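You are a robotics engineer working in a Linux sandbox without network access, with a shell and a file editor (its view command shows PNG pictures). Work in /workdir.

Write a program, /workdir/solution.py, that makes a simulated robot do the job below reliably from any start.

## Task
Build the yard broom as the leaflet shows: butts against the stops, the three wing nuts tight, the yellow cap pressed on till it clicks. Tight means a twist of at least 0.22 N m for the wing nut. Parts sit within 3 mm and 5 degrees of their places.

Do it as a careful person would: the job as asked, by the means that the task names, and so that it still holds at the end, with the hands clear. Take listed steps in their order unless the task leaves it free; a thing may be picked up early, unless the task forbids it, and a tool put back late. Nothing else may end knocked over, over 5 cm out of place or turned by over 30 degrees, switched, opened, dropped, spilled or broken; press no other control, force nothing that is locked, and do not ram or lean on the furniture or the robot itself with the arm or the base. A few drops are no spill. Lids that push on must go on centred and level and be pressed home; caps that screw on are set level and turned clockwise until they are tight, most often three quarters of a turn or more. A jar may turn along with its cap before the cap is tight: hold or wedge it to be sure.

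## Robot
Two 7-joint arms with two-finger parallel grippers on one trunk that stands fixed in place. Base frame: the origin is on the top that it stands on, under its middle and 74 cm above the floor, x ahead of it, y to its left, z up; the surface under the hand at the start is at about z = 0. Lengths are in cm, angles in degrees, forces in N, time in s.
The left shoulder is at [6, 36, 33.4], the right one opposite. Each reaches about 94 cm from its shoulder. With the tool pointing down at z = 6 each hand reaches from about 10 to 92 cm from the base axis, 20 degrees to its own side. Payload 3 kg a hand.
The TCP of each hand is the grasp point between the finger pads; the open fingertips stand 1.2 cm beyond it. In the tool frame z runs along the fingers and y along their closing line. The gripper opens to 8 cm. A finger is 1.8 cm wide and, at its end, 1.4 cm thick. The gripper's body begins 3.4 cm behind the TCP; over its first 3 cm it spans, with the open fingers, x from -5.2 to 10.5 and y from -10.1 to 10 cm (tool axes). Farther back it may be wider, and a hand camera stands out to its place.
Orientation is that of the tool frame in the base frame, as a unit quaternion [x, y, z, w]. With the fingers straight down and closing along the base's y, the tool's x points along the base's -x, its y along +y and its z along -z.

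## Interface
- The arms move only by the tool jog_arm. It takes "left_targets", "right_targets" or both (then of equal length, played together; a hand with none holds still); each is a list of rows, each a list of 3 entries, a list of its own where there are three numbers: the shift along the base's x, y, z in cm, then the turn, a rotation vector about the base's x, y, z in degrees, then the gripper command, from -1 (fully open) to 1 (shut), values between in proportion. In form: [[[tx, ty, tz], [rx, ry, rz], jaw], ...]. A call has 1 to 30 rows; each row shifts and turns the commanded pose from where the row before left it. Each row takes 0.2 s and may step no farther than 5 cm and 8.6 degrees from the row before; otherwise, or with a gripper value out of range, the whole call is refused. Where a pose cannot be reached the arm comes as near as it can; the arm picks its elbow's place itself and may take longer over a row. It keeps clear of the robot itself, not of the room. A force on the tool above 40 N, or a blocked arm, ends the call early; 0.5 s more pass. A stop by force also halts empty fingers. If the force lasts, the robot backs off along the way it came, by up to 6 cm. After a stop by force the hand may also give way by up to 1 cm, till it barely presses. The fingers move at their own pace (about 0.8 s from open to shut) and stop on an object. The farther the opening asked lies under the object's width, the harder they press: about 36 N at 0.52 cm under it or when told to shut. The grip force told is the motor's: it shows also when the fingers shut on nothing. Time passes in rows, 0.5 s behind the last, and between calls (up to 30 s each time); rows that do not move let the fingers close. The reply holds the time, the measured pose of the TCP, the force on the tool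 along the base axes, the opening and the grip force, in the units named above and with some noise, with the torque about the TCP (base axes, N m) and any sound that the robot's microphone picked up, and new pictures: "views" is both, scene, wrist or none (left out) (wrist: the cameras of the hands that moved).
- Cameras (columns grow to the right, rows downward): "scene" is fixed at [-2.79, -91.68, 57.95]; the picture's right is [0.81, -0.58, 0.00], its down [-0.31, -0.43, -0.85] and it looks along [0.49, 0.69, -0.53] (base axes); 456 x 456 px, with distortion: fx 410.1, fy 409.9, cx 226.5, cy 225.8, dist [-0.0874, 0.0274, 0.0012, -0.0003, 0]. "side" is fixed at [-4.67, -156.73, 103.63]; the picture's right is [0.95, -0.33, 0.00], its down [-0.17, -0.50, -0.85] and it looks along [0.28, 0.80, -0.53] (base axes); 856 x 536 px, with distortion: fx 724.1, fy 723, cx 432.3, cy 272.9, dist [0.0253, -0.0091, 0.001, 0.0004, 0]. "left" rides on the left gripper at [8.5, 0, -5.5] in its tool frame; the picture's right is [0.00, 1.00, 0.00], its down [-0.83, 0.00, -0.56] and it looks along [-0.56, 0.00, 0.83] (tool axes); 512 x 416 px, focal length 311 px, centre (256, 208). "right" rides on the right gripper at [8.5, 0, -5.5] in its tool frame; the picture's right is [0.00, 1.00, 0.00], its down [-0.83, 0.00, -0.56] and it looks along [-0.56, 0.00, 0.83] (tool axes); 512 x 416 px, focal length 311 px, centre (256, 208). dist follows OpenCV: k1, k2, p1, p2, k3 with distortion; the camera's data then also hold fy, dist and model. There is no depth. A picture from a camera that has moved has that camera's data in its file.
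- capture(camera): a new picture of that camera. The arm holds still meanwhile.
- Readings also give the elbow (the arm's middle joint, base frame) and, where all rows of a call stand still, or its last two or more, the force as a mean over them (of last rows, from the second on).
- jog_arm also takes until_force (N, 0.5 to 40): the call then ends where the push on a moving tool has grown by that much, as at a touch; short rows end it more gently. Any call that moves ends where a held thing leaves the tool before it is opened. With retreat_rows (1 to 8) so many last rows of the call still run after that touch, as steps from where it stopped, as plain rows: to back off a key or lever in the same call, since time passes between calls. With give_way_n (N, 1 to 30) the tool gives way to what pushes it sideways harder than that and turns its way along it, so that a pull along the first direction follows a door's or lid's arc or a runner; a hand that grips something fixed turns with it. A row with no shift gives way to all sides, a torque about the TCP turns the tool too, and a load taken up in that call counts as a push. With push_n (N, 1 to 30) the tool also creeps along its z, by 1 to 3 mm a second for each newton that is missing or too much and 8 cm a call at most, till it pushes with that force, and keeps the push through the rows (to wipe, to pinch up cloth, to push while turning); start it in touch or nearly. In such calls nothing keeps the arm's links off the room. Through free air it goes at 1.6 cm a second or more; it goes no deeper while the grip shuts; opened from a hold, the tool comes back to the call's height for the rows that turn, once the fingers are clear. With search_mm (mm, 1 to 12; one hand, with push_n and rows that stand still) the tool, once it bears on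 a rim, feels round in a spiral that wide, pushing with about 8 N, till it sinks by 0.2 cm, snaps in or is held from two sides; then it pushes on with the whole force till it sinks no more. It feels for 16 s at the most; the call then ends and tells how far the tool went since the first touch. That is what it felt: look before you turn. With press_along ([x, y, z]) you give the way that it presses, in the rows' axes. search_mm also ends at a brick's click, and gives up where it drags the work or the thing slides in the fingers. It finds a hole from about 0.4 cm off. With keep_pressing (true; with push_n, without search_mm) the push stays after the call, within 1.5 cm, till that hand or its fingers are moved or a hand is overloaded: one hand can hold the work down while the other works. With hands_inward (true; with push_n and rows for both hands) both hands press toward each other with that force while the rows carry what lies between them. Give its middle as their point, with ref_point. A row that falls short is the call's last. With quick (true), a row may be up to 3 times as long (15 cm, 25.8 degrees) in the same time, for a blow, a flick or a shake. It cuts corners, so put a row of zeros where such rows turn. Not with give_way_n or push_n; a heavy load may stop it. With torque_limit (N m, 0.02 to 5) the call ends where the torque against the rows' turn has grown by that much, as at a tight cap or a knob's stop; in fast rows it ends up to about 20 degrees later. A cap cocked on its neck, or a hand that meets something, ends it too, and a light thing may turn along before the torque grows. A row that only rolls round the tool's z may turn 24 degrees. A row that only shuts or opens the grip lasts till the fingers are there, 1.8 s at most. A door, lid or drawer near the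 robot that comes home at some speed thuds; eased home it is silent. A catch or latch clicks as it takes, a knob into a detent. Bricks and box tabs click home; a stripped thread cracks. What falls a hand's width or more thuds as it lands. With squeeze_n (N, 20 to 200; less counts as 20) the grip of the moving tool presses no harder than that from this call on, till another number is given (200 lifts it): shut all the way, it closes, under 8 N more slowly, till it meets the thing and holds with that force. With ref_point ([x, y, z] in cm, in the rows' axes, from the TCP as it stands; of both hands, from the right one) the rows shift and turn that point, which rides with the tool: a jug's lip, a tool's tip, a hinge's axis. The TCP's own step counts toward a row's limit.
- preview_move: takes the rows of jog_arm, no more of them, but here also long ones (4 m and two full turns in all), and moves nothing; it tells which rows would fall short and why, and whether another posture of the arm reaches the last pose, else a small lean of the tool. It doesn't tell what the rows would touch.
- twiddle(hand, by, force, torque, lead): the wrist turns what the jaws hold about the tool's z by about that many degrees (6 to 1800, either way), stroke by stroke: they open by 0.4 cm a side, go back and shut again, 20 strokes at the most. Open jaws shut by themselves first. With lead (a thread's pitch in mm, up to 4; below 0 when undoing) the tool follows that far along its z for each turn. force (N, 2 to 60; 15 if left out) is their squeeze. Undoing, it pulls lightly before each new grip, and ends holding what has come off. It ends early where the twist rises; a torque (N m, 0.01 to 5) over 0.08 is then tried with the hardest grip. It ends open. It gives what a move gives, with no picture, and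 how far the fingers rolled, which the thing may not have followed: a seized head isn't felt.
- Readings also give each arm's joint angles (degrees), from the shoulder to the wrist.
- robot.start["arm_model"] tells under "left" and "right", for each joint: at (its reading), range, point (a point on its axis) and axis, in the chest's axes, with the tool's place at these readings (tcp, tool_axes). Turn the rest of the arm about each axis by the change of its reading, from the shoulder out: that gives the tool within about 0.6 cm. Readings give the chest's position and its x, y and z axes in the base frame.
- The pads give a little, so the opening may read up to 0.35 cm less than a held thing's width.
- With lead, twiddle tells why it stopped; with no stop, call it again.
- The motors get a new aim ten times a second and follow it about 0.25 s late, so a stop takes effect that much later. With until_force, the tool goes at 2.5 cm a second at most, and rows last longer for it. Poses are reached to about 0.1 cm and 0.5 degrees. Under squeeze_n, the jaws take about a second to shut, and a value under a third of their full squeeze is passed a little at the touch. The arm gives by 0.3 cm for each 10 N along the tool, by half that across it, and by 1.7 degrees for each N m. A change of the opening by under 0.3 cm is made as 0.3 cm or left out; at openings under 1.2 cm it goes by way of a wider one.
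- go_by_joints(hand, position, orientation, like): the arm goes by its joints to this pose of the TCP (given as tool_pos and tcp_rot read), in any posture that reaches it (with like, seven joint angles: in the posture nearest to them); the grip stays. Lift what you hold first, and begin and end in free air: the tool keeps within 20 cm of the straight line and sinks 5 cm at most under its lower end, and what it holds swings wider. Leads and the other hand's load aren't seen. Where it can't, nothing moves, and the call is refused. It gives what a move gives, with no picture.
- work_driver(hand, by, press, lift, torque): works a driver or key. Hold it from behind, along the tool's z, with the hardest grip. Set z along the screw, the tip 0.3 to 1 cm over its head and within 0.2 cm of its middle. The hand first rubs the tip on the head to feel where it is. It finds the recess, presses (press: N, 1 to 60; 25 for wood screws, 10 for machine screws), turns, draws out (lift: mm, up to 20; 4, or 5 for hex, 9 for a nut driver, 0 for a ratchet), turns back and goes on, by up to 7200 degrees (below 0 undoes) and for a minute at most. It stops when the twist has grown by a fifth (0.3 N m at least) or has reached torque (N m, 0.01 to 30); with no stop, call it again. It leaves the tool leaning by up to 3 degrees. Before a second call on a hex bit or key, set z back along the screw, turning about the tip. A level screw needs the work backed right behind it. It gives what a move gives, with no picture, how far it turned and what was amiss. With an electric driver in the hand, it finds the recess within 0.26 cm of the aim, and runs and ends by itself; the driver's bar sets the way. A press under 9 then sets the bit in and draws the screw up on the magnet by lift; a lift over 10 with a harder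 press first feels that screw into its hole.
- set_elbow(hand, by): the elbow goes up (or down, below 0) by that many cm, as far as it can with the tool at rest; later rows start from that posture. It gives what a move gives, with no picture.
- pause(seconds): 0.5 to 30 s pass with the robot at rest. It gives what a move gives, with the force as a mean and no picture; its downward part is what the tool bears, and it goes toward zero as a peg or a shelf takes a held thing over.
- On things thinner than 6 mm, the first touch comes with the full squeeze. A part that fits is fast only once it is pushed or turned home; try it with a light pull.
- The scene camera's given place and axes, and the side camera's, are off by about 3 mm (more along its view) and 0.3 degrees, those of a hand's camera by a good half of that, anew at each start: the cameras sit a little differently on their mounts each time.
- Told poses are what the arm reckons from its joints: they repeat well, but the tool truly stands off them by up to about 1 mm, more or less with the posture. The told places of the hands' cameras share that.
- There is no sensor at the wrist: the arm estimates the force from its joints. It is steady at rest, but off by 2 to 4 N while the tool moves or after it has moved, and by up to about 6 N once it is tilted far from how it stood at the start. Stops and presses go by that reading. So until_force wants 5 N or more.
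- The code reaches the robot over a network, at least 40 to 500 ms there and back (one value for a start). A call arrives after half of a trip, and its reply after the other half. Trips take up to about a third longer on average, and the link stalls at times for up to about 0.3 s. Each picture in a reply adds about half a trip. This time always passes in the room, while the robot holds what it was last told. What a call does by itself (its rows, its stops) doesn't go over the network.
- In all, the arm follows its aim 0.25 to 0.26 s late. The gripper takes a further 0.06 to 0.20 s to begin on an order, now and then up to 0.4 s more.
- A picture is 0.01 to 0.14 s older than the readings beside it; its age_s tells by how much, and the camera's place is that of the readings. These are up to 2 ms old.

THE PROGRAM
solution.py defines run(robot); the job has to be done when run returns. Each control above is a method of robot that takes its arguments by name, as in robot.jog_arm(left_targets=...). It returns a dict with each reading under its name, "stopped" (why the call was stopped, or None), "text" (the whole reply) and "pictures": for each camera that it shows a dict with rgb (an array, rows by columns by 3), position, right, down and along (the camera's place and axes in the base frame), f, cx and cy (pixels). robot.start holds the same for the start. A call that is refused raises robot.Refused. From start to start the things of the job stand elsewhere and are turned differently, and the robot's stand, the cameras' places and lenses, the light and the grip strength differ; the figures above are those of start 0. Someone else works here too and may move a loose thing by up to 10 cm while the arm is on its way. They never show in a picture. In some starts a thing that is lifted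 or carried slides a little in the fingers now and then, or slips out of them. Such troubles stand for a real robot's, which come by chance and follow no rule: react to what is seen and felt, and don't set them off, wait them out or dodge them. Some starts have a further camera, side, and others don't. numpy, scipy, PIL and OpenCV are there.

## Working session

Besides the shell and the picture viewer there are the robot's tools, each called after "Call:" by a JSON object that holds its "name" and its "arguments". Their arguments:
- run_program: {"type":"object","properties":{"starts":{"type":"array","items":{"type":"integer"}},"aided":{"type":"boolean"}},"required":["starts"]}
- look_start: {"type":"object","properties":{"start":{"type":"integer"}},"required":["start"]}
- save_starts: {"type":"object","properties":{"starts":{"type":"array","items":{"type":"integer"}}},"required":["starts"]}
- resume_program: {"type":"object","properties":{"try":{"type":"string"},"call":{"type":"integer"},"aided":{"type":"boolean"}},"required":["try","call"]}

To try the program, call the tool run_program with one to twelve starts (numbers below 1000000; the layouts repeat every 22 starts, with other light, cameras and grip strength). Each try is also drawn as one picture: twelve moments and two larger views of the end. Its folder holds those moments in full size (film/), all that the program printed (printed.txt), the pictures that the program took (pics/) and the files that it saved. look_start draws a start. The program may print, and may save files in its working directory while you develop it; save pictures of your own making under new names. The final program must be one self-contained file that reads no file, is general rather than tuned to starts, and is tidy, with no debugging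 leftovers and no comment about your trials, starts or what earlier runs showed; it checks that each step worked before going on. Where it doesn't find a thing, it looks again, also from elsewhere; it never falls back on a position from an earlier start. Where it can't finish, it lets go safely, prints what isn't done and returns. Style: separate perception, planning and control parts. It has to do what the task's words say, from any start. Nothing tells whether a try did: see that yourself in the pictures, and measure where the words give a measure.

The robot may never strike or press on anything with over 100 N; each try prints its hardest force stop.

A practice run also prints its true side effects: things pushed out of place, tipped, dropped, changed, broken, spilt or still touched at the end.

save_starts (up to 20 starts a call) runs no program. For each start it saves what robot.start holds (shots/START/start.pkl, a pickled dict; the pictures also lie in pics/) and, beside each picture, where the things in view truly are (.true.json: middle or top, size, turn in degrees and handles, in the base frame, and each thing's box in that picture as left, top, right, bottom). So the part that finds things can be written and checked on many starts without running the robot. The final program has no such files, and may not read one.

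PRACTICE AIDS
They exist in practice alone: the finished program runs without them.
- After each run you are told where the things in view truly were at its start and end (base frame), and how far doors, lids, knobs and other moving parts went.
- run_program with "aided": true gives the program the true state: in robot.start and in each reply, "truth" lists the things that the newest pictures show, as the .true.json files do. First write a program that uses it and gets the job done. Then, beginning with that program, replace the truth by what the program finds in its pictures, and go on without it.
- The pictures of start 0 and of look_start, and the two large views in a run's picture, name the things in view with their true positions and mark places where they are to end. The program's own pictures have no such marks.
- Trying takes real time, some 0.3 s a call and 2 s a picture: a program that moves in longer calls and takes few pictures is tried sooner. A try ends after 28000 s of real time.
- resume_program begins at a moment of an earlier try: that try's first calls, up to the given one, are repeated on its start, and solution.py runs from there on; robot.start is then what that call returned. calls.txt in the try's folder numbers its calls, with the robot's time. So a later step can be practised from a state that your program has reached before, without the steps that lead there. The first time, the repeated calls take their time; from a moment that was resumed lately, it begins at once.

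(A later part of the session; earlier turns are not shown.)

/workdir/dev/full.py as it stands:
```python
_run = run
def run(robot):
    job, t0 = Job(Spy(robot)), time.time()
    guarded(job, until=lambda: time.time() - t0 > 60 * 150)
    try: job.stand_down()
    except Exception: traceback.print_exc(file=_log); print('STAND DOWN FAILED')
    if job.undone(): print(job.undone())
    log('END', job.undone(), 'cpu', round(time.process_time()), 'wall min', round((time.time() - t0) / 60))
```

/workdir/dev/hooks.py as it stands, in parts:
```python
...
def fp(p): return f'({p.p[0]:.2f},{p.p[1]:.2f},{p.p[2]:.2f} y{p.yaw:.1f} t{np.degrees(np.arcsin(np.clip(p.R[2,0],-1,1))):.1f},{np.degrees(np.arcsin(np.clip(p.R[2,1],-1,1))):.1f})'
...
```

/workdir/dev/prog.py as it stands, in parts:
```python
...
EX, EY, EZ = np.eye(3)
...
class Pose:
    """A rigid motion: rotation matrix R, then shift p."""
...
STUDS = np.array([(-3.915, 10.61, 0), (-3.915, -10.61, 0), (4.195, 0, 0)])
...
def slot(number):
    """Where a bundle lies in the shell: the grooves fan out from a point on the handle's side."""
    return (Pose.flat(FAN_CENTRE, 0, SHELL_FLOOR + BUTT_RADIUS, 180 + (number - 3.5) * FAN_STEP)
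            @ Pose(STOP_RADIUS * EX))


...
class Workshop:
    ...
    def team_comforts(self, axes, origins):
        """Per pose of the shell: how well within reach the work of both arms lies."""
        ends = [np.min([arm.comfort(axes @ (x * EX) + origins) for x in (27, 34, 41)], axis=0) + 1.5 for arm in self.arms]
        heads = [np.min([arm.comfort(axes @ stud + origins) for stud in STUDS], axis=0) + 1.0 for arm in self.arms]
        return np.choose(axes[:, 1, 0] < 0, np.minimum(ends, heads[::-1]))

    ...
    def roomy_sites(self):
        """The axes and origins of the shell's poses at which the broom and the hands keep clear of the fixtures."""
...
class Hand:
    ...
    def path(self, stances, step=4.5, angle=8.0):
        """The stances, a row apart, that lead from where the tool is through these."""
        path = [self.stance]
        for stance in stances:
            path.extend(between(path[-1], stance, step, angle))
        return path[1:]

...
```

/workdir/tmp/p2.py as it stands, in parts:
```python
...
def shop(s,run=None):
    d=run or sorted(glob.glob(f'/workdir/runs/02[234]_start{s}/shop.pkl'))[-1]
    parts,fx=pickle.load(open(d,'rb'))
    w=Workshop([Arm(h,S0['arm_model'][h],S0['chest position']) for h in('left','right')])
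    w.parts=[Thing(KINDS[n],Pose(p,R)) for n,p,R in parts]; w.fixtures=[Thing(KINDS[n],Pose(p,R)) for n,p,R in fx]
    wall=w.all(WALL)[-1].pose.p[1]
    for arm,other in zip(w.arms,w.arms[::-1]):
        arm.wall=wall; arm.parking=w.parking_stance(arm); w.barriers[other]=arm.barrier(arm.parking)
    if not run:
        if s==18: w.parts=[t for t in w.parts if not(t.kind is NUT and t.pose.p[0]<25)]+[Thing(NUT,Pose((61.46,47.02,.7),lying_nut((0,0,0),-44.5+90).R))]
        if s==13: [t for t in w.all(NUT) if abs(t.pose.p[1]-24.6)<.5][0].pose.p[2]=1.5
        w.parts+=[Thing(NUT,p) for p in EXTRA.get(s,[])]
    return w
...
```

```bash
cd /workdir; cat src/p50*.py src/p60*.py
```

```text
# ======================================================================================
# Control
# ======================================================================================

class Hand:
    """One arm with its gripper and its camera. It keeps the last readings and knows its load."""

    def __init__(self, robot, arm):
        self.robot, self.arm, self.side = robot, arm, arm.side
        self.camera = Camera()
        self.bias = np.zeros(3)
        self.opening = 8.0
        self.load = self.held = self.seen = self.grasp = self.source = self.missed = None
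        self.clicked = False
        self.read(robot.start)

    def read(self, reply):
        mine = {key[len(self.side) + 1:]: value for key, value in reply.items() if key.startswith(self.side)}
        self.tool = Pose(mine["tool_pos"] + self.bias, Rotation.from_quat(mine["tcp_rot"]).as_matrix())
        self.width, self.force, self.moment = mine["width"], np.array(mine["wrist_force"]), np.array(mine["moment"])
        self.stopped, self.reply = reply["stopped"], reply
        self.clicked |= any(sound in str(reply.get("heard")) for sound in ("click", "snap"))
        if self.load:
            self.load.pose = self.tool @ self.held

    @property
    def stance(self):
        return self.arm.stance(self.tool)

    def path(self, stances, step=4.5, angle=8.0):
        """The stances, a row apart, that lead from where the tool is through these."""
        path = [self.stance]
        for stance in stances:
            path.extend(between(path[-1], stance, step, angle))
        return path[1:]

    def rows(self, stances, step=4.9, angle=8.5):
        poses = [stance_pose(stance) for stance in [self.stance, *self.path(stances, step, angle)]]
        return [self.row(b.p - a.p, turn_vector(b.R @ a.R.T)) for a, b in zip(poses, poses[1:])]

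    def row(self, shift=(0, 0, 0), spin=(0, 0, 0)):
        return [[float(x) for x in shift], [float(x) for x in spin], float(np.clip(1 - self.opening / 4, -1, 1))]

    def jog(self, rows, **options):
        self.read(self.robot.jog_arm(**{self.side + "_targets": rows}, **options))
        if self.load and "left the tool" in str(self.stopped):
            raise Trouble(f"the {self.load.kind.name} slipped out of the fingers")

    def reaches(self, stances):
        """Ask the robot whether the arm gets through these stances."""
        reply = self.robot.preview_move(**{self.side + "_targets": self.rows(stances, 40.0, 40.0)[:30]})
        return not reply.get(self.side + " hand would fall short")

    def square(self):
        """The elbow drifts sideways as the arm moves about; bring it back while the tool stays."""
        joints, elbow = self.reply[self.side + "_joint angles"], self.reply[self.side + "_elbow"]
        if abs(joints[2]) > (3 if elbow[1] > self.arm.wall - 19 else 22) and self.tool.p[2] > 7.0:
            with contextlib.suppress(self.robot.Refused):
                self.read(self.robot.go_by_joints(
                    hand=self.side, position=self.reply[self.side + "_tool_pos"],
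                    orientation=self.reply[self.side + "_tcp_rot"],
                    like=[float(angle) for angle in self.arm.squared(self.stance, joints)]))

    def move(self, *stances, step=4.5):
        """Go a short way through free air."""
        self.jog(self.rows(stances, step)[:30])
        if self.stopped or np.linalg.norm(stances[-1][:3] - self.tool.p) > 1.0:
            self.missed = None if self.stopped else stances[-1]
            raise Trouble(f"the {self.side} arm was held up: {self.stopped or 'out of reach'}")

    def follow(self, route, step):
        """Go a long way; beside a wall in short legs, so that the elbow cannot drift into it."""
        path, size = self.path(route, step), 3 if self.arm.cramped else 26
        for first in range(0, len(path), size):
            self.square()
            self.move(*path[first:first + size], step=4.9)
        self.square()

    def settle(self, stance, within=0.12, points=((0, 0, 0),)):
        """Bring these points of the tool right over their places at a stance.

        The joints stick in small steps, so the tool is lifted a little and comes down anew till it is there.
        """
        goal = stance_pose(stance)
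        for attempt in range(16):
            if np.linalg.norm((goal(points) - self.tool(points)) * (1, 1, 0.3), axis=1).max() < within + 0.003 * attempt:
                return
            self.jog([self.row(goal.p - self.tool.p + 0.8 * EZ, turn_vector(goal.R @ self.tool.R.T)), self.row()]
                     + [self.row(-drop * EZ) for drop in (0.4, 0.25, 0.15)])

    def push(self, shift, force, step):
        """Shift the tool slowly, and at last more slowly, till it pushes with this force; tell whether it came to that."""
        length = np.linalg.norm(shift)
        slow = min(length, 0.6)
        counts = (int(np.clip(np.ceil((length - slow) / step), 0, 24)), int(np.clip(np.ceil(slow / min(step, 0.15)), 1, 6)))
        self.jog([self.row(unit(shift) * part / count) for part, count in zip((length - slow, slow), counts)
                  for _ in range(count)], until_force=force)
        return bool(self.stopped)

    def feel(self, shift, force=6.0, step=0.3):
        """Shift the tool till something is met; tell whether it was. The force reading wavers, so a touch must repeat."""
        goal, met = self.tool.p + shift, np.inf
        for _ in range(4):
            left = (goal - self.tool.p) @ unit(shift)
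            if not self.push(left * unit(shift), force, step if met == np.inf else 0.15):
                return False
            left = (goal - self.tool.p) @ unit(shift)
            if left < 0.15 or met - left < 0.15:
                break
            met = left
        return True

    def sink(self, height, force=6.0, step=0.3):
        return self.feel((height - self.tool.p[2]) * EZ, force, step)

    def stroke(self, step, **options):
        """Turn the upright tool clockwise about itself, as far as the wrist goes with ease; tell whether it was stopped."""
        angle = min(self.arm.mid_yaw(self.tool.p) - 90 - self.stance[3], -step)
        count = min(int(np.ceil(-angle / step - 0.1)), 30)
        self.jog([self.row(spin=angle / count * EZ)] * count, **options)
        return bool(self.stopped)

    def open(self, opening):
        self.opening, self.load = opening, None
        self.jog([self.row()])

    def shut(self):
        self.opening = 0.0
        self.jog([self.row()])

    def hold(self, thing, held):
        self.load, self.held = thing, held
        thing.pose = self.tool @ held

    def placing(self, pose):
        """The stance that puts the load at this pose."""
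        return self.arm.stance(pose @ self.held.inv())

    def grips(self, width):
        return -0.55 < self.width - width < 0.35

    def withdraw(self):
        """Straight up from among the things, then back along the tool as far as the arm goes."""
        up = raised(self.stance, LIFT)
        self.jog(self.rows([up, backed(up, HOVER - LIFT)], 2.5))
        if self.stopped:
            raise Trouble(f"the {self.side} arm was held up: {self.stopped}")

    def picture(self):
        self.jog([self.row()], views="wrist")
        return self.reply["pictures"][self.side]

    def look(self):
        """Take a picture, and from now on count the tool's place as that picture does."""
        view = View(self.picture(), self.camera, self.width)
        self.bias += view.tool.p - self.tool.p
        self.read(self.reply)
        return view


class Handler:
    """Finds, takes, carries and sets down things with both hands, and checks each of these."""

    def __init__(self, robot):
        start = robot.start
        arms = [Arm(side, start["arm_model"][side], start["chest position"]) for side in ("left", "right")]
        self.robot, self.hands, self.shop = robot, [Hand(robot, arm) for arm in arms], Workshop(arms)
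        self.together = False

    def hand(self, arm):
        return self.hands[self.shop.arms.index(arm)]

    def other(self, hand):
        return self.hands[1 - self.hands.index(hand)]

    def travel(self, hand, goal, then=()):
        """Bring a hand to a stance by a clear route, from which it can also go on through those of then."""
        load = moved(hand.held, balls(hand.load.kind.solids)) if hand.load else None
        other = self.other(hand)
        routes = self.shop.routes(hand.arm, hand.stance, goal, hand.opening, load, self.shop.obstacles(hand.load),
                                  other.arm.barrier(other.stance))
        for route in itertools.islice(routes, 8):
            if hand.reaches([*route, *then]):
                hand.follow(route, 3.5 if hand.load else 4.8)
                return
        self.shop.refused.append((hand.arm, [goal, *then][-1]))
        raise NoWay(f"the {hand.side} hand has no clear way")

    def park(self, hand):
        if np.linalg.norm(hand.tool.p - hand.arm.parking[:3]) > 2.0:
            self.travel(hand, hand.arm.parking)

    def bring(self, hand, goal, then=()):
        """Travel, with the other hand out of the way unless the two work together."""
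        if not self.together:
            self.park(self.other(hand))
        self.travel(hand, goal, then)

    def bring_to_any(self, hand, goals):
        for goal in goals:
            with contextlib.suppress(NoWay):
                return self.bring(hand, goal)
        raise NoWay(f"the {hand.side} hand has no clear way")

    def survey(self, tour):
        """Pictures of the table from high up, as near these places as the arms get, with the cameras calibrated."""
        pictures = {hand: [] for hand in self.hands}
        for side, x, y, pitch, roll in tour:
            hand = self.hands[side]
            with contextlib.suppress(Trouble):
                hand.follow([np.array([x, y, 36, 0, pitch, roll], float)], 4.8)
            if pitch < -20:
                pictures[hand].append(hand.picture())
        for hand in self.hands:
            calibrate(hand.camera, pictures[hand], hand.width)
        return [View(picture, hand.camera, hand.width) for hand in self.hands for picture in pictures[hand]]

    def look_down(self, point, height, hand=None):
        """A view from as nearly over a point, and at this height, as can be had: by this hand, or else by either."""
        for z, shift in itertools.product(sorted({height, 22, 28}, key=lambda z: abs(z - height)), (0, -5, 5, -9)):
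            eye = np.array([point[0] + shift, point[1], z])
            for each in [hand] if hand else sorted(self.hands, key=lambda h: abs(np.linalg.norm(eye - h.arm.shoulder) - 48)):
                each.opening = 8.0
                with contextlib.suppress(NoWay):
                    self.bring_to_any(each, self.shop.viewpoints(each.arm, eye, each.stance)[:3])
                    return each.look()
        raise NoWay("no hand can look there")

    def sightings(self, kind, views, examined, near=None):
        """The poses at which these views show things of a kind that are not yet accounted for.

        Washers and nuts show only as specks from afar, so each new speck gets a close look, the nearest first.
        """
        shop = self.shop
        if kind not in SMALL_PARTS:
            yield from (pose for pose in kind.find(views) if shop.is_new(kind, pose))
            return
        spots = find_specks(views, shop.vacant) + find_blots(views, shop.one(COVER).pose) + self.strays(views)
        for spot in spots if near is None else sorted(spots, key=lambda spot: np.linalg.norm(spot - near)):
            if shop.is_new(kind, Pose(spot)) and all(np.linalg.norm((spot - other)[:2]) > 2.0 for other, _ in examined):
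                with contextlib.suppress(NoWay):
                    view = self.look_down(spot, 17)
                    if np.isclose(spot[2], FAN_TOP):
                        fits = [Fit(Spot(p), 1.0, 1.0) for p in self.strays([view]) if np.linalg.norm(p - spot) < 1.5]
                    else:
                        fits = [kind.find(spot, floor, [view]) for floor in shop.floors(spot)]
                    log('speck', spot, [(fp(fit.pose), round(fit.share, 2)) for fit in fits])
                    fits = [fit for fit in fits if shop.is_new(kind, fit.pose)]
                    examined.append((spot, fits))
                    yield from good(fits, 0.6 if kind is WASHER else 0.5)[:1]

    def strays(self, views):
        return find_strays(views, self.shop.site) if self.shop.fitted(BAR) else []

    def search(self, kind, near):
        """What might be a thing that is looked for: over a place, round about that, and then all over the table.

        At last, a small part may be the speck that is most like one and where the fingers have not yet been.
        """
        about = [near + 12 * level(yaw) for yaw in (90, 270, 0, 180)]
        far = sorted(self.shop.lookouts(), key=lambda spot: np.linalg.norm(spot - near[:2]))
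        views, examined = [], []
        for point, height in [(near, 24)] * (kind in SMALL_PARTS) + [(point, 36) for point in [near, *about, *far]]:
            with contextlib.suppress(NoWay):
                views.append(self.look_down(point, height))
                yield from self.sightings(kind, views[-3:], examined, near)
        fits = [fit._replace(share=fit.share - np.linalg.norm(spot - near) / 100) for spot, fits in examined for fit in fits]
        for spot in (pose(middle_of(kind)) for pose in good(fits, 0.2)):
            if self.shop.vacant(spot[None]) and not self.shop.failures_at(spot):
                yield Spot(spot)
        raise Trouble(f"a {kind.name} is not to be found")

    def gauge(self, thing):
        """Measure, from two sides, the height and the tilt of a thing that lies on top of others; tell whether it is there."""
        aside = 6 * (thing.pose.R[:, 0] + thing.pose.R[:, 1])
        with contextlib.suppress(NoWay):
            views = [self.look_down(thing.middle + side * aside, 28) for side in (1, -1)]
            fit = fit_fallen(thing.kind.shape, thing.pose, views, middle_of(thing.kind))
            log('gauged', fp(thing.pose), '->', fp(fit.pose), round(fit.share, 2))
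            if fit.share < 0.35:
                return False
            thing.pose = fit.pose
        return True

    def find_again(self, thing):
        """Find a thing that is lost. It may lie on top of others, or have fallen into a seat."""
        shop, kind = self.shop, thing.kind
        before = thing.pose = kind.rest(thing.pose)
        thing.seat, thing.lost = None, True
        try:
            for pose in self.search(kind, thing.middle):
                log('found', kind.name, fp(pose))
                reversed_ = kind is GRIP and pose.R[:, 0] @ before.R[:, 0] < 0 and not is_upright(pose, 0)
                thing.pose = half_turned(pose, GRIP_LENGTH) if reversed_ else pose
                on_top = (kind not in (*SMALL_PARTS, CAP) and not is_upright(pose, 0)
                          and (lowest(thing.body) > 0.3 or not is_level(pose) or shop.obstacles(thing).near(thing.body, -0.2)))
                if (not on_top or self.gauge(thing)) and shop.is_new(kind, thing.pose):
                    break
                thing.pose = before
        except Trouble:
            thing.pose = before
            raise
        thing.roll *= np.linalg.norm(thing.pose.p - before.p) < 3.0
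        thing.seat, thing.lost = shop.seat_at(kind, thing.pose), False
        if thing.seat:
            thing.pose = shop.site @ thing.seat
        else:
            thing.home, thing.half_turns = False, 0

    def refit(self, thing, view):
        """Correct a thing's pose from a close view; tell whether it is still there."""
        fit = fit_again(thing.kind, thing.pose, self.shop.floors(thing.middle), view)
        log('refit', thing.kind.name, fp(thing.pose), '->', fp(fit.pose), round(fit.share, 2), round(fit.ends, 2))
        there = fit.share > (0.35 if thing.kind is COVER and thing.seat or thing.kind is NUT else 0.45)
        if there:
            thing.pose = fit.pose
        return there

    def top_view(self, hand, thing):
        """A view of a thing from where the hand is or, if that is too slanting to measure by, from above."""
        if unit((hand.tool @ CAMERA_MOUNT).p - thing.middle)[2] < 0.6 and not is_upright(thing.pose, 0):
            with contextlib.suppress(NoWay):
                return self.look_down(thing.middle, 17, hand)
        return hand.look()

    def confirm(self, thing, view):
        if not self.refit(thing, view):
            thing.lost = True
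            raise Trouble(f"the {thing.kind.name} is not where it was")

    def reach_for(self, hand, thing, grasp):
        """Look at a thing from close by, and bring the fingers down to their place on it."""
        hand.opening, before = grasp.opening, thing.pose
        goal = hand.arm.stance(thing.pose @ grasp.tool)
        self.bring(hand, backed(goal, HOVER, grasp.peek), [backed(goal, HOVER), goal])
        if grasp.opening and not grasp.blind:
            view = self.top_view(hand, thing) if abs(goal[4]) > 15 else hand.look()
            self.confirm(thing, view)
            if thing.kind is HANDLE and grasp.peek:
                thing.pose, thing.roll = on_its_hole(thing.pose, view)
                log('ROLL', thing.roll)
                if abs(thing.roll) > MOST_ROLL:
                    thing.lost = True
                    raise Trouble("the hole of the handle does not face up")
        body = moved(thing.pose @ grasp.tool, gripper_balls(round(grasp.opening, 1)))
        if thing.pose.R[:, 2] @ before.R[:, 2] < 0.97 or not thing.seat and self.shop.obstacles(thing).near(body, -0.1):
            raise Trouble(f"the {thing.kind.name} does not lie as it did")
        hand.opening, goal = grasp.opening, hand.arm.stance(thing.pose @ grasp.tool)
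        along = stance_axes(goal)[:, 2]
        if abs(goal[4] - hand.stance[4]) > 5 or abs(goal[3] - hand.stance[3]) > 10:
            self.travel(hand, backed(goal, HOVER), [goal])
        hand.move(backed(goal, HOVER), backed(goal, LIFT))
        hand.settle(backed(goal, LIFT), 0.06 if thing.kind in SMALL_PARTS else 0.12)
        unsure = grasp.blind or not grasp.opening
        depth = hand.tool.p[2] - goal[2] + grasp.touch * (1.0 if unsure else 0.4)
        met = hand.feel(along * depth / -along[2], 8.0, 0.15 if unsure else 0.5)
        if met and hand.tool.p[2] > goal[2] + (1.0 if unsure else 0.3):
            self.fail_at(hand, thing, f"the fingers met something over the {thing.kind.name}")

    def fail_at(self, hand, thing, message):
        """Give up this way of getting at a thing, and have the thing looked for anew."""
        self.shop.refused.append((hand.arm, hand.stance))
        thing.lost = not thing.seat
        raise Trouble(message)

    def seize(self, hand, thing, grasp):
        self.reach_for(hand, thing, grasp)
        hand.shut()
        log('width', hand.width, 'expected', grasp.width)
        hand.grasp = grasp._replace(width=max(hand.width, 0.68)) if grasp.blind else grasp
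        if not hand.grips(hand.grasp.width):
            self.fail_at(hand, thing, f"the fingers missed the {thing.kind.name}")

    def take(self, way):
        thing, hand, grasp = way.thing, self.hand(way.arm), way.grasp
        self.seize(hand, thing, grasp)
        hand.source = thing.pose
        off = (hand.tool.inv() @ thing.pose @ grasp.tool).p
        hand.hold(thing, grasp.tool.inv().shifted(off * (1, 0, 1)) @ Pose(R=turn(thing.roll * bool(grasp.peek) * EX)))
        hand.seen = hand.held
        if thing.kind is BUNDLE and grasp.peek or thing.kind in (GRIP, CAP) and way.seat:
            hand.seen = self.see_load(hand)
        hand.withdraw()
        return hand

    def see_load(self, hand):
        """How the load sits in the fingers, by the hand's camera."""
        kind = hand.load.kind
        slack = (0.5, 0.05, 0.15, {HANDLE.name: 8, COVER.name: 2}.get(kind.name, 0.3), 1.0 if kind is BUNDLE else 3.0, 0.5)
        view = hand.look()
        fit = max((fit_pose(kind.shape, hand.load.pose.shifted(shift * hand.tool.R[:, 0]), [view], slack,
                            (9, 6, 4, 3, 2, 1.5), hand.tool) for shift in (0, 0.25, -0.25, 0.5, -0.5, 0.8, -0.8)),
                  key=lambda fit: fit.share + 0.3 * fit.ends - 0.25 * np.linalg.norm((hand.tool @ hand.seen).p - fit.pose.p))
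        held = hand.tool.inv() @ fit.pose
        change = held @ hand.held.inv()
        log('in hand', kind.name, change.p, turn_vector(change.R), round(fit.share, 2), round(fit.ends, 2))
        if fit.share < 0.3 or not hand.grips(hand.grasp.width):
            raise Trouble(f"the {kind.name} is not in the fingers as it was taken")
        return held

    def check_load(self, hand):
        """Allow for what the load has slid in the fingers; tell by how much it has turned.

        One picture does not tell which way a small part has slid, so that has to be put back and taken anew.
        """
        seen = self.see_load(hand)
        change = seen @ hand.seen.inv()
        turned = np.linalg.norm(turn_vector(change.R))
        if hand.load.kind not in SMALL_PARTS:
            hand.seen = seen
            hand.hold(hand.load, change @ hand.held)
        elif np.linalg.norm(seen.p - hand.seen.p) > 0.25 or turned > 6.0:
            raise Trouble(f"the {hand.load.kind.name} has slid in the fingers")
        return turned

    def set_down(self, hand, target, resting):
        """Let the load go at a target, and see whether it has come to rest as foreseen."""
        thing, goal = hand.load, hand.arm.stance(target @ hand.grasp.tool)
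        self.bring(hand, backed(raised(goal, LIFT), HOVER - LIFT), [goal])
        hand.move(raised(goal, LIFT), raised(goal, 1.5), step=2.5)
        hand.sink(goal[2])
        hand.open(hand.grasp.opening)
        thing.pose = resting
        hand.move(backed(hand.stance, LIFT), backed(hand.stance, HOVER), step=2.5)
        if hand.grasp.blind or not self.refit(thing, self.top_view(hand, thing)):
            self.find_again(thing)

    def drag(self, way):
        """Pull a thing along under the shut fingers, and see where it has got to."""
        thing, hand, shift = way.thing, self.hand(way.arm), way.target.p - way.thing.pose.p
        self.reach_for(hand, thing, way.grasp)
        self.shop.refused.append((hand.arm, hand.stance))
        thing.pose, thing.lost, thing.roll = way.target, True, 0.0
        hand.jog([hand.row()] * 3 + [hand.row(shift / 18)] * 18, push_n=6)
        hand.withdraw()
        self.find_again(thing)

    def transfer(self, way):
        if way.grasp.opening:
            self.set_down(self.take(way), way.target, way.thing.kind.rest(way.target))
        else:
            self.drag(way)

    def free_hands(self):
        """Put back what the hands hold, unless it is in its seat, and draw them off."""
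        self.together = False
        for hand in self.hands:
            hand.jog([hand.row()])
            if hand.load and (hand.load.seat or not hand.grips(hand.grasp.width)):
                hand.load.lost, hand.load = not hand.load.seat, None
            if not hand.load and hand.opening < hand.width + 0.3:
                hand.open(min(hand.width + 1.2, 8.0))
            if hand.tool.p[2] < 12:
                hand.withdraw()
        for hand in self.hands:
            if hand.load:
                self.set_down(hand, hand.source, hand.source)

    def find_broom(self):
        """Look for the broom's head round where it was."""
        head = self.shop.head()
        view = self.look_down(head.middle, 36)
        poses = [head.pose @ Pose.flat(0, 0, 0, yaw) for yaw in range(-21, 22, 3)]
        head.pose, = search_pose(head.kind.shape, poses, [view], level_shifts(10.5, 0.3), 2.5)
        self.sight_broom(view)

    def sight_broom(self, view):
        head = self.shop.head()
        self.confirm(head, view)
        self.shop.set_site(rests_level(0)(head.pose))

    def check_table(self):
        """See whether the larger loose parts lie where they are thought to."""
        for thing in self.shop.parts:
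            if not (thing.seat or thing.lost or thing.kind in SMALL_PARTS):
                with contextlib.suppress(NoWay):
                    thing.lost = not self.refit(thing, self.look_down(thing.middle, 28))

    def recover(self, thorough):
        """Free the hands and find what was lost. Parts that are fast in the broom are found with it."""
        for hand in self.hands:
            if hand.missed is not None:
                self.shop.refused += [(hand.arm, hand.missed + (0, 0, 0, yaw, 0, 0)) for yaw in range(-60, 61, 20)]
            hand.missed = None
        self.free_hands()
        if thorough:
            self.check_table()
        fast = [t for t in self.shop.parts if t.lost and t.seat and t.kind not in (BUNDLE, *SMALL_PARTS)]
        if fast and self.shop.fitted(BUNDLE):
            self.find_broom()
            for thing in fast:
                thing.lost = False
        lost = [thing for thing in self.shop.parts if thing.lost]
        for thing in lost:
            thing.seat = None
        for thing in lost:
            self.find_again(thing)

    def stand_down(self):
        """Leave nothing in the hands, and take them out of the way. What cannot be put back is lowered where it is."""
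        with contextlib.suppress(Trouble, self.robot.Refused):
            self.free_hands()
        for hand in self.hands:
            with contextlib.suppress(Trouble, self.robot.Refused):
                if hand.load:
                    hand.sink(hand.tool.p[2] - lowest(hand.load.body))
                    hand.open(hand.grasp.opening)
                    hand.withdraw()
                if hand.arm.parking is not None:
                    self.park(hand)
```

```bash
cd /workdir; cat tmp/p2.py; ls runs/04?_start*/shop.pkl | sed 's/.*runs\///; s/\/shop.pkl//' | awk -F'_start' '{print $2%22, $1, $2}' | sort -n | awk '{a[$1]=a[$1]" "$2":"$3} END{for(k in a) print k, a[k]}' | sort -n; grep -n "def find_grips" -A28 src/p30*.py; grep -n "def find_trays" -A22 src/p30*.py
```

```text
import sys; sys.path.insert(0,'/workdir/dev')
from tl import *
buf=[]
def log(*a):
    if a[0]=='   ': buf.append(a[1][:4]+a[2][0].upper()+('' if isinstance(a[3],str) else '>%.0f,%.0f'%tuple(a[3])))
    else:
        t=' '.join(b for b in buf if '>' in b or VERB>400); print('  ',*a,'|',t[-VERB:],flush=True); buf.clear()
prog.log=log; prog.fp=lambda p:f'({p.p[0]:.0f},{p.p[1]:.0f},{p.yaw:.0f})'
import os
VERB=int(os.environ.get('VERB',150))
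KINDS={k.name:k for k in vars(prog).values() if isinstance(k,Kind)}
S0=pickle.load(open('/workdir/shots/0/start.pkl','rb'))
EXTRA={12:[lying_nut((60.5,10,0),40),Pose.flat(50.3,-3,.8,0)],15:[Pose((43.31,27.72,.7),lying_nut((0,0,0),139.7-90).R)]}
def shop(s,run=None):
    d=run or sorted(glob.glob(f'/workdir/runs/02[234]_start{s}/shop.pkl'))[-1]
    parts,fx=pickle.load(open(d,'rb'))
    w=Workshop([Arm(h,S0['arm_model'][h],S0['chest position']) for h in('left','right')])
    w.parts=[Thing(KINDS[n],Pose(p,R)) for n,p,R in parts]; w.fixtures=[Thing(KINDS[n],Pose(p,R)) for n,p,R in fx]
    wall=w.all(WALL)[-1].pose.p[1]
    for arm,other in zip(w.arms,w.arms[::-1]):
        arm.wall=wall; arm.parking=w.parking_stance(arm); w.barriers[other]=arm.barrier(arm.parking)
    if not run:
        if s==18: w.parts=[t for t in w.parts if not(t.kind is NUT and t.pose.p[0]<25)]+[Thing(NUT,Pose((61.46,47.02,.7),lying_nut((0,0,0),-44.5+90).R))]
        if s==13: [t for t in w.all(NUT) if abs(t.pose.p[1]-24.6)<.5][0].pose.p[2]=1.5
        w.parts+=[Thing(NUT,p) for p in EXTRA.get(s,[])]
    return w
def plan(s):
    w=shop(s); t=time.time(); print('start',s,'tray',prog.fp(w.one(TRAY).pose))
    try: w.choose_site()
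    except Trouble as e: print('  FAIL',e,round(time.time()-t)); return
    print('  ->',prog.fp(w.site),round(time.time()-t),flush=True)
if __name__=='__main__':
    for s in sys.argv[1:]: plan(int(s))
0  040:44 041:0 044:66 047:88
1  040:45 044:67 046:1 047:89
2  042:46 047:68 048:90
3  041:3 042:47 043:69 044:91
4  042:48 043:70 047:92 048:114
5  042:49 047:71 048:93
6  042:50 047:72 048:94
7  042:51 043:73 044:95
8  042:52 043:74 047:96 048:118
9  042:53 047:75 048:97
10  042:54 047:76 048:98
11  042:55 047:77 048:99
12  040:34 042:56 047:78 048:100
13  040:35 041:13 042:57 047:79 048:101
14  040:36 043:58 044:80
15  040:37 043:59 044:81 048:103
16  040:38 043:60 044:82 048:104
17  040:39 043:61 044:83
18  040:40 043:62 044:84
19  040:41 041:19 043:63 044:85
20  040:42 043:64 044:86
21  040:43 043:65 044:87
236:def find_grips(views):
237-    """A standing grip is dark at every height over one spot; a lying one is a dark strip."""
238-    layers, fits = [TopView(views, z) for z in (GRIP_RADIUS, 4.0, 6.5, 9.5)], []
239-    top, dark = layers[0], np.min([layer.mean(darkness) for layer in layers], axis=0)
240-    guesses = [standing(top.points[cell] * (1, 1, 0))
241-               for cell in top.peaks(cv2.blur(dark, (5, 5)) - cv2.blur(dark, (17, 17)), 0.2, 3.0, 8)]
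242-    for colour in ("black", "dusky"):
243-        guesses += [guess @ Pose(-GRIP_LENGTH / 2 * EX) for guess in
244-                    top.matches([(colour, rectangle(5.3, 1.2), rectangle(7.0, 3.0))], range(0, 180, 4), 0.45, 6)[:6]]
245-    for guess in guesses:
246-        guess, = search_pose(grip_shape, [guess], views, level_shifts(1.2, 0.2), 2.0)
247-        fits.append(fit_pose(grip_shape, guess, views, (0.02, 1, 1, 0, 0, 0)) if is_upright(guess, 0)
248-                    else fit_lying(grip_shape, guess, views, GRIP_LENGTH / 2 * EX))
249-    return good([fit._replace(share=0.55 * fit.share + 0.25 * fit.ends + 0.3 * min(grip_contrast(fit.pose, views), 0.7))
250-                 for fit in fits], 0.6)[:1]
251-
252-
253-def cap_overlap(pose, views):
254-    """How well a cap's body is filled with yellow, less the yellow that even its loop leaves out."""
255-    body = np.vstack([arc(x * EX, CAP_RADIUS, 16, "", e1=EY, e2=EZ).points for x in (0, CAP_BODY)])
256-    loop = np.vstack([arc(3.3 * EX, 1.0, 12, "", e2=across).points for across in (EY, EZ)])
257-    scores = []
258-    for view in views:
259-        if view.shows(view.project(pose(body))).all():
260-            inside, allowed, near = (view.outline(pose(points)) for points in (body, loop, body * 3 - (2.3, 0, 0)))
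261-            yellow = view.mask("yellow")
262-            filled, stray = np.count_nonzero(yellow & inside), np.count_nonzero(yellow & near & ~(inside | allowed))
263-            scores.append((filled - stray) / inside.sum())
264-    return np.mean(scores) if scores else 0.0
151:def find_trays(views):
152-    """The tray shows as the strip of light wood beside the bar."""
153-    stencil = [("warm", rectangle(3.0, 13.3), rectangle(4.8, 15.0))]
154-    fits = [best_fit(tray_shape, [pose @ Pose((1.6, 0, -TRAY_TOP)) for pose in (strip, half_turned(strip))],
155-                     views, ON_TABLE)
156-            for strip in TopView(views, TRAY_TOP).matches(stencil, range(0, 180, 4), 0.45, 10)[:5]]
157-    wood = np.array([(x, y, TRAY_TOP) for x in (-4.3, -0.5, 0.5) for y in range(-12, 13)])
158-    return [pose for pose in good(fits, 0.4)
159-            if share_of("warm", pose(wood), views) - share_of("brown", pose(wood), views) > 0.45][:1]
160-
161-
162-def find_bars(views):
163-    """The bar shows as a strip that lacks the colour of the tray, or is lighter than the table."""
164-    fits = []
165-    for colour, z in (("plain", BAR_ON_TRAY[2]), ("pale", BAR_THICK), ("pale", BAR_ON_TRAY[2])):
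166-        stencil = [(colour, rectangle(1.1, 11.6), rectangle(2.6, 13.0))]
167-        fits += [fit_lying(bar_shape, guess, views, slack=(1, 1, 0.3, 0, 0, 4))
168-                 for guess in TopView(views, z).matches(stencil, range(0, 180, 3), 0.35, 8)[:4]]
169-    return good(fits, 0.65)[:1]
170-
171-
172-def on_its_tie(fit, views):
173-    """A fit of a bundle slid along to where the tie shows, for the sticks look alike all along."""
```

```bash
cd /workdir; python3 build.py full.py >/dev/null; cat > tmp/p5.py <<'E'
import sys; sys.path.insert(0,'/workdir/tmp')
from p2 import *
s=int(sys.argv[1])
w=shop(s,sorted(glob.glob(f'/workdir/runs/04?_start{s}/shop.pkl'))[-1])
for t in w.parts+w.fixtures: print(t.kind.name, prog.fp(t.pose), end='; ')
print()
axes,origins=w.roomy_sites()
def comfort(point): return np.array([arm.comfort(axes @ point + origins) for arm in w.arms])
fan=[slot(number)(15 * EX) for number in (0, 7)]
alone = np.min([comfort(place).max(0) for place in (*fan, *STUDS, 12 * EX)], axis=0)
ends = [np.min([arm.comfort(axes @ (x * EX) + origins) for x in (27, 34, 41)], axis=0) + 1.5 for arm in w.arms]
heads = [np.min([arm.comfort(axes @ stud + origins) for stud in STUDS], axis=0) + 1.0 for arm in w.arms]
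tog=w.team_comforts(axes,origins)
for n in np.argsort(-np.minimum(alone,tog))[:25]:
    print(origins[n][:2], round(Pose(R=axes[n]).yaw), 'alone %.1f tog %.1f'%(alone[n],tog[n]), 'ends',np.round([e[n] for e in ends],1),'heads',np.round([h[n] for h in heads],1))
print(sorted({round(Pose(R=a).yaw) for a in axes}))
E
python3 tmp/p5.py 98; for r in 042_start54 047_start76; do grep -m3 "^site\|^END" runs/$r/log.txt; tail -1 runs/$r/printed.txt; done; ls runs/048_start98
```

```text
washer (42,15,0); washer (42,20,0); washer (42,25,0); shell (25,13,35); bundle (22,-13,-93); bundle (27,-13,-90); bundle (31,-13,-90); bundle (55,-13,-90); bundle (51,-13,-90); bundle (46,-13,-90); bundle (41,-13,-90); bundle (36,-13,-90); clamp bar (48,14,2); handle (23,-4,-1); cover (60,44,24); grip (61,-29,0); cap (29,-9,-135); wing nut (42,6,1); wing nut (61,5,-26); wing nut (43,11,2); robot (6,36,0); robot (6,-36,0); pole (0,0,0); wall (88,0,0); tray (45,14,0); leaflet (65,-1,2); wall (0,63,90); other work (-0,-52,0); 
[ 40. -18.] -30 alone -0.5 tog 4.5 ends [-25.4   6.9] heads [ 4.5 -1.8]
[35. -8.] 90 alone -0.7 tog 0.4 ends [0.4 1.7] heads [7.3 1. ]
[ 45. -24.] -22 alone -0.7 tog -0.6 ends [-31.3  -0.6] heads [0.8 2.3]
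[34. -6.] 90 alone -0.2 tog -0.8 ends [-0.8  0.2] heads [8.4 2. ]
[ 36. -10.] 94 alone -0.3 tog -1.2 ends [-1.2  4.3] heads [ 6.1 -0.3]
[34. -8.] 90 alone -1.5 tog -0.6 ends [-0.6  2. ] heads [6.7 0.4]
[ 38. -12.] 98 alone 1.6 tog -1.5 ends [-1.5  4.8] heads [ 5.9 -0.4]
[36. -8.] 94 alone 0.7 tog -1.5 ends [-1.5  2.5] heads [7.6 1.2]
[ 36. -12.] 94 alone -1.1 tog -1.7 ends [-0.7  5.6] heads [ 4.6 -1.7]
[ 35. -10.] 90 alone -1.7 tog -0.6 ends [0.6 3.5] heads [ 5.7 -0.6]
[33. -6.] 90 alone -1.0 tog -1.8 ends [-1.8  0.5] heads [7.8 1.5]
[ 38. -10.] 98 alone 2.3 tog -2.0 ends [-2.   4.3] heads [7.2 0.9]
[ 35. -10.] 94 alone -1.1 tog -2.2 ends [-2.2  4.1] heads [ 5.4 -0.9]
[33. -8.] 90 alone -2.3 tog -1.6 ends [-1.6  2.4] heads [ 6.1 -0.2]
[ 35. -12.] 94 alone -2.0 tog -2.4 ends [-1.7  4.6] heads [ 3.9 -2.4]
[ 37. -12.] 98 alone 0.7 tog -2.4 ends [-2.4  3.9] heads [ 5.1 -1.2]
[35. -8.] 94 alone -0.1 tog -2.5 ends [-2.5  2.8] heads [6.9 0.6]
[33. -8.] 86 alone -2.6 tog 0.3 ends [1.2 1.4] heads [6.6 0.3]
[ 34. -10.] 90 alone -2.6 tog -1.2 ends [-0.4  3.9] heads [ 5.1 -1.2]
[35. -6.] 94 alone 1.0 tog -2.6 ends [-2.6  0.9] heads [8.5 2.2]
[ 35. -12.] 90 alone -2.7 tog -2.1 ends [1.  5.3] heads [ 4.2 -2.1]
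[32. -6.] 90 alone -1.7 tog -2.8 ends [-2.8  0.9] heads [7.3 1. ]
[32. -4.] 90 alone -0.3 tog -2.8 ends [-2.8 -1. ] heads [9.  2.7]
[ 37. -10.] 98 alone 1.4 tog -2.9 ends [-2.9  3.4] heads [6.5 0.2]
[32. -8.] 90 alone -3.1 tog -2.6 ends [-2.6  2.8] heads [ 5.6 -0.7]
[-30, -22, -6, 2, 86, 90, 94, 98, 102, 106, 122, 126, 134]
site (39.00,-12.00,0.00 y102.0 t0.0,0.0) 8.5 the handle cannot be moved
site (36.00,-8.00,0.00 y98.0 t0.0,0.0) 10.7 18.5
END ['1 clamp bar to fit', '1 handle to fit', '1 cover to fit', '3 washer to fit', '3 wing nut to fit', '1 grip to fit', '1 cap to fit', 'butts to bring to the stops', 'wing nuts to tighten', 'handle to set straight'] cpu 98 wall min 23
['1 clamp bar to fit', '1 handle to fit', '1 cover to fit', '3 washer to fit', '3 wing nut to fit', '1 grip to fit', '1 cap to fit', 'butts to bring to the stops', 'wing nuts to tighten', 'handle to set straight']
site (35.00,-6.00,0.00 y98.0 t0.0,0.0) 9.6 16.8
site (38.00,-10.00,0.00 y102.0 t0.0,0.0) 9.8 18.2
END ['1 washer to fit', '3 wing nut to fit', '1 grip to fit', '1 cap to fit', 'wing nuts to tighten', 'handle to set straight'] cpu 150 wall min 38
['1 washer to fit', '3 wing nut to fit', '1 grip to fit', '1 cap to fit', 'wing nuts to tighten', 'handle to set straight']
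calls.txt
ck.txt
ck_fail.pkl
ck_p1.pkl
ck_p10.pkl
ck_p11.pkl
ck_p12.pkl
ck_p13.pkl
ck_p14.pkl
ck_p15.pkl
ck_p16.pkl
ck_p17.pkl
ck_p19.pkl
ck_p2.pkl
ck_p21.pkl
ck_p23.pkl
ck_p3.pkl
ck_p4.pkl
ck_p5.pkl
ck_p6.pkl
ck_p7.pkl
ck_p8.pkl
ck_p9.pkl
film
film.png
log.txt
pics
printed.txt
shop.pkl
solution.py
sv0.pkl
sv1.pkl
sv2.pkl
sv3.pkl
sv4.pkl
sv5.pkl
sv6.pkl
sv7.pkl
v0036.pkl
v0045.pkl
v0048.pkl
v0058.pkl
v0063.pkl
v0069.pkl
v0086.pkl
v0094.pkl
v0110.pkl
v0117.pkl
v0138.pkl
v0147.pkl
v0158.pkl
v0169.pkl
v0182.pkl
v0195.pkl
v0208.pkl
v0223.pkl
v0237.pkl
v0250.pkl
v0261.pkl
v0272.pkl
v0276.pkl
v0281.pkl
v0289.pkl
v0294.pkl
v0298.pkl
v0304.pkl
v0312.pkl
v0322.pkl
v0326.pkl
v0338.pkl
v0349.pkl
v0353.pkl
v0359.pkl
v0367.pkl
v0379.pkl
v0383.pkl
v0388.pkl
v0396.pkl
v0407.pkl
v0413.pkl
v0421.pkl
v0429.pkl
v0440.pkl
v0444.pkl
v0461.pkl
v0469.pkl
v0479.pkl
v0483.pkl
v0487.pkl
v0494.pkl
v0497.pkl
v0510.pkl
v0525.pkl
v0528.pkl
v0532.pkl
v0540.pkl
v0548.pkl
v0560.pkl
v0573.pkl
v0584.pkl
v0593.pkl
v0608.pkl
v0615.pkl
v0626.pkl
v0628.pkl
v0632.pkl
v0637.pkl
v0651.pkl
v0662.pkl
v0665.pkl
v0669.pkl
v0677.pkl
v0679.pkl
v0683.pkl
v0687.pkl
v0699.pkl
v0706.pkl
v0719.pkl
v0721.pkl
v0724.pkl
v0728.pkl
v0740.pkl
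v0751.pkl
v0763.pkl
v0765.pkl
v0774.pkl
v0787.pkl
v0797.pkl
v0799.pkl
v0806.pkl
v0821.pkl
v0833.pkl
v0835.pkl
v0840.pkl
v0847.pkl
v0865.pkl
v0867.pkl
v0877.pkl
v0879.pkl
v0937.pkl
v0950.pkl
v0964.pkl
v0988.pkl
v0995.pkl
v1006.pkl
v1008.pkl
v1051.pkl
v1062.pkl
v1065.pkl
v1073.pkl
v1075.pkl
v1124.pkl
v1138.pkl
v1160.pkl
v1174.pkl
v1196.pkl
v1210.pkl
v1232.pkl
v1246.pkl
v1263.pkl
v1273.pkl
v1276.pkl
v1290.pkl
v1312.pkl
v1326.pkl
v1348.pkl
v1362.pkl
v1385.pkl
v1399.pkl
v1422.pkl
v1436.pkl
v1458.pkl
v1472.pkl
```

```bash
cd /workdir; ls shots | head -40 | tr '\n' ' '; ls shots/10 shots/10/pics 2>/dev/null | tr '\n' ' '
```

```text
0 1 10 11 12 13 14 15 16 17 18 19 2 20 21 22 23 3 4 5 6 7 8 9 shots/10: pics start.pkl  shots/10/pics: 000_left.json 000_left.png 000_left.true.json 000_right.json 000_right.png 000_right.true.json 000_scene.json 000_scene.png 000_scene.true.json 000_side.json 000_side.png 000_side.true.json # Notes (keep up to date)
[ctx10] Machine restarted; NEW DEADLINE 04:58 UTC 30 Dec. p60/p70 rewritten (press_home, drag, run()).
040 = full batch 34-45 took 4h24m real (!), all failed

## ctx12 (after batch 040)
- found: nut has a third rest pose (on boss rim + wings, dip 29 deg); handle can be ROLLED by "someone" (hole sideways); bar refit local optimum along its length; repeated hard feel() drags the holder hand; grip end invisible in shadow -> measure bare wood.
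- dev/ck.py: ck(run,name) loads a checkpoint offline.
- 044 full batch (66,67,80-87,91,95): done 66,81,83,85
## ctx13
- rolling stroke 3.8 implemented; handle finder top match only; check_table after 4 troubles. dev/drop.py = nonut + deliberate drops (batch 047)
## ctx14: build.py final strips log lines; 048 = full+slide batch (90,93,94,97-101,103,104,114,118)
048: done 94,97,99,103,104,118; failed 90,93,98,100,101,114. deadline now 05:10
```

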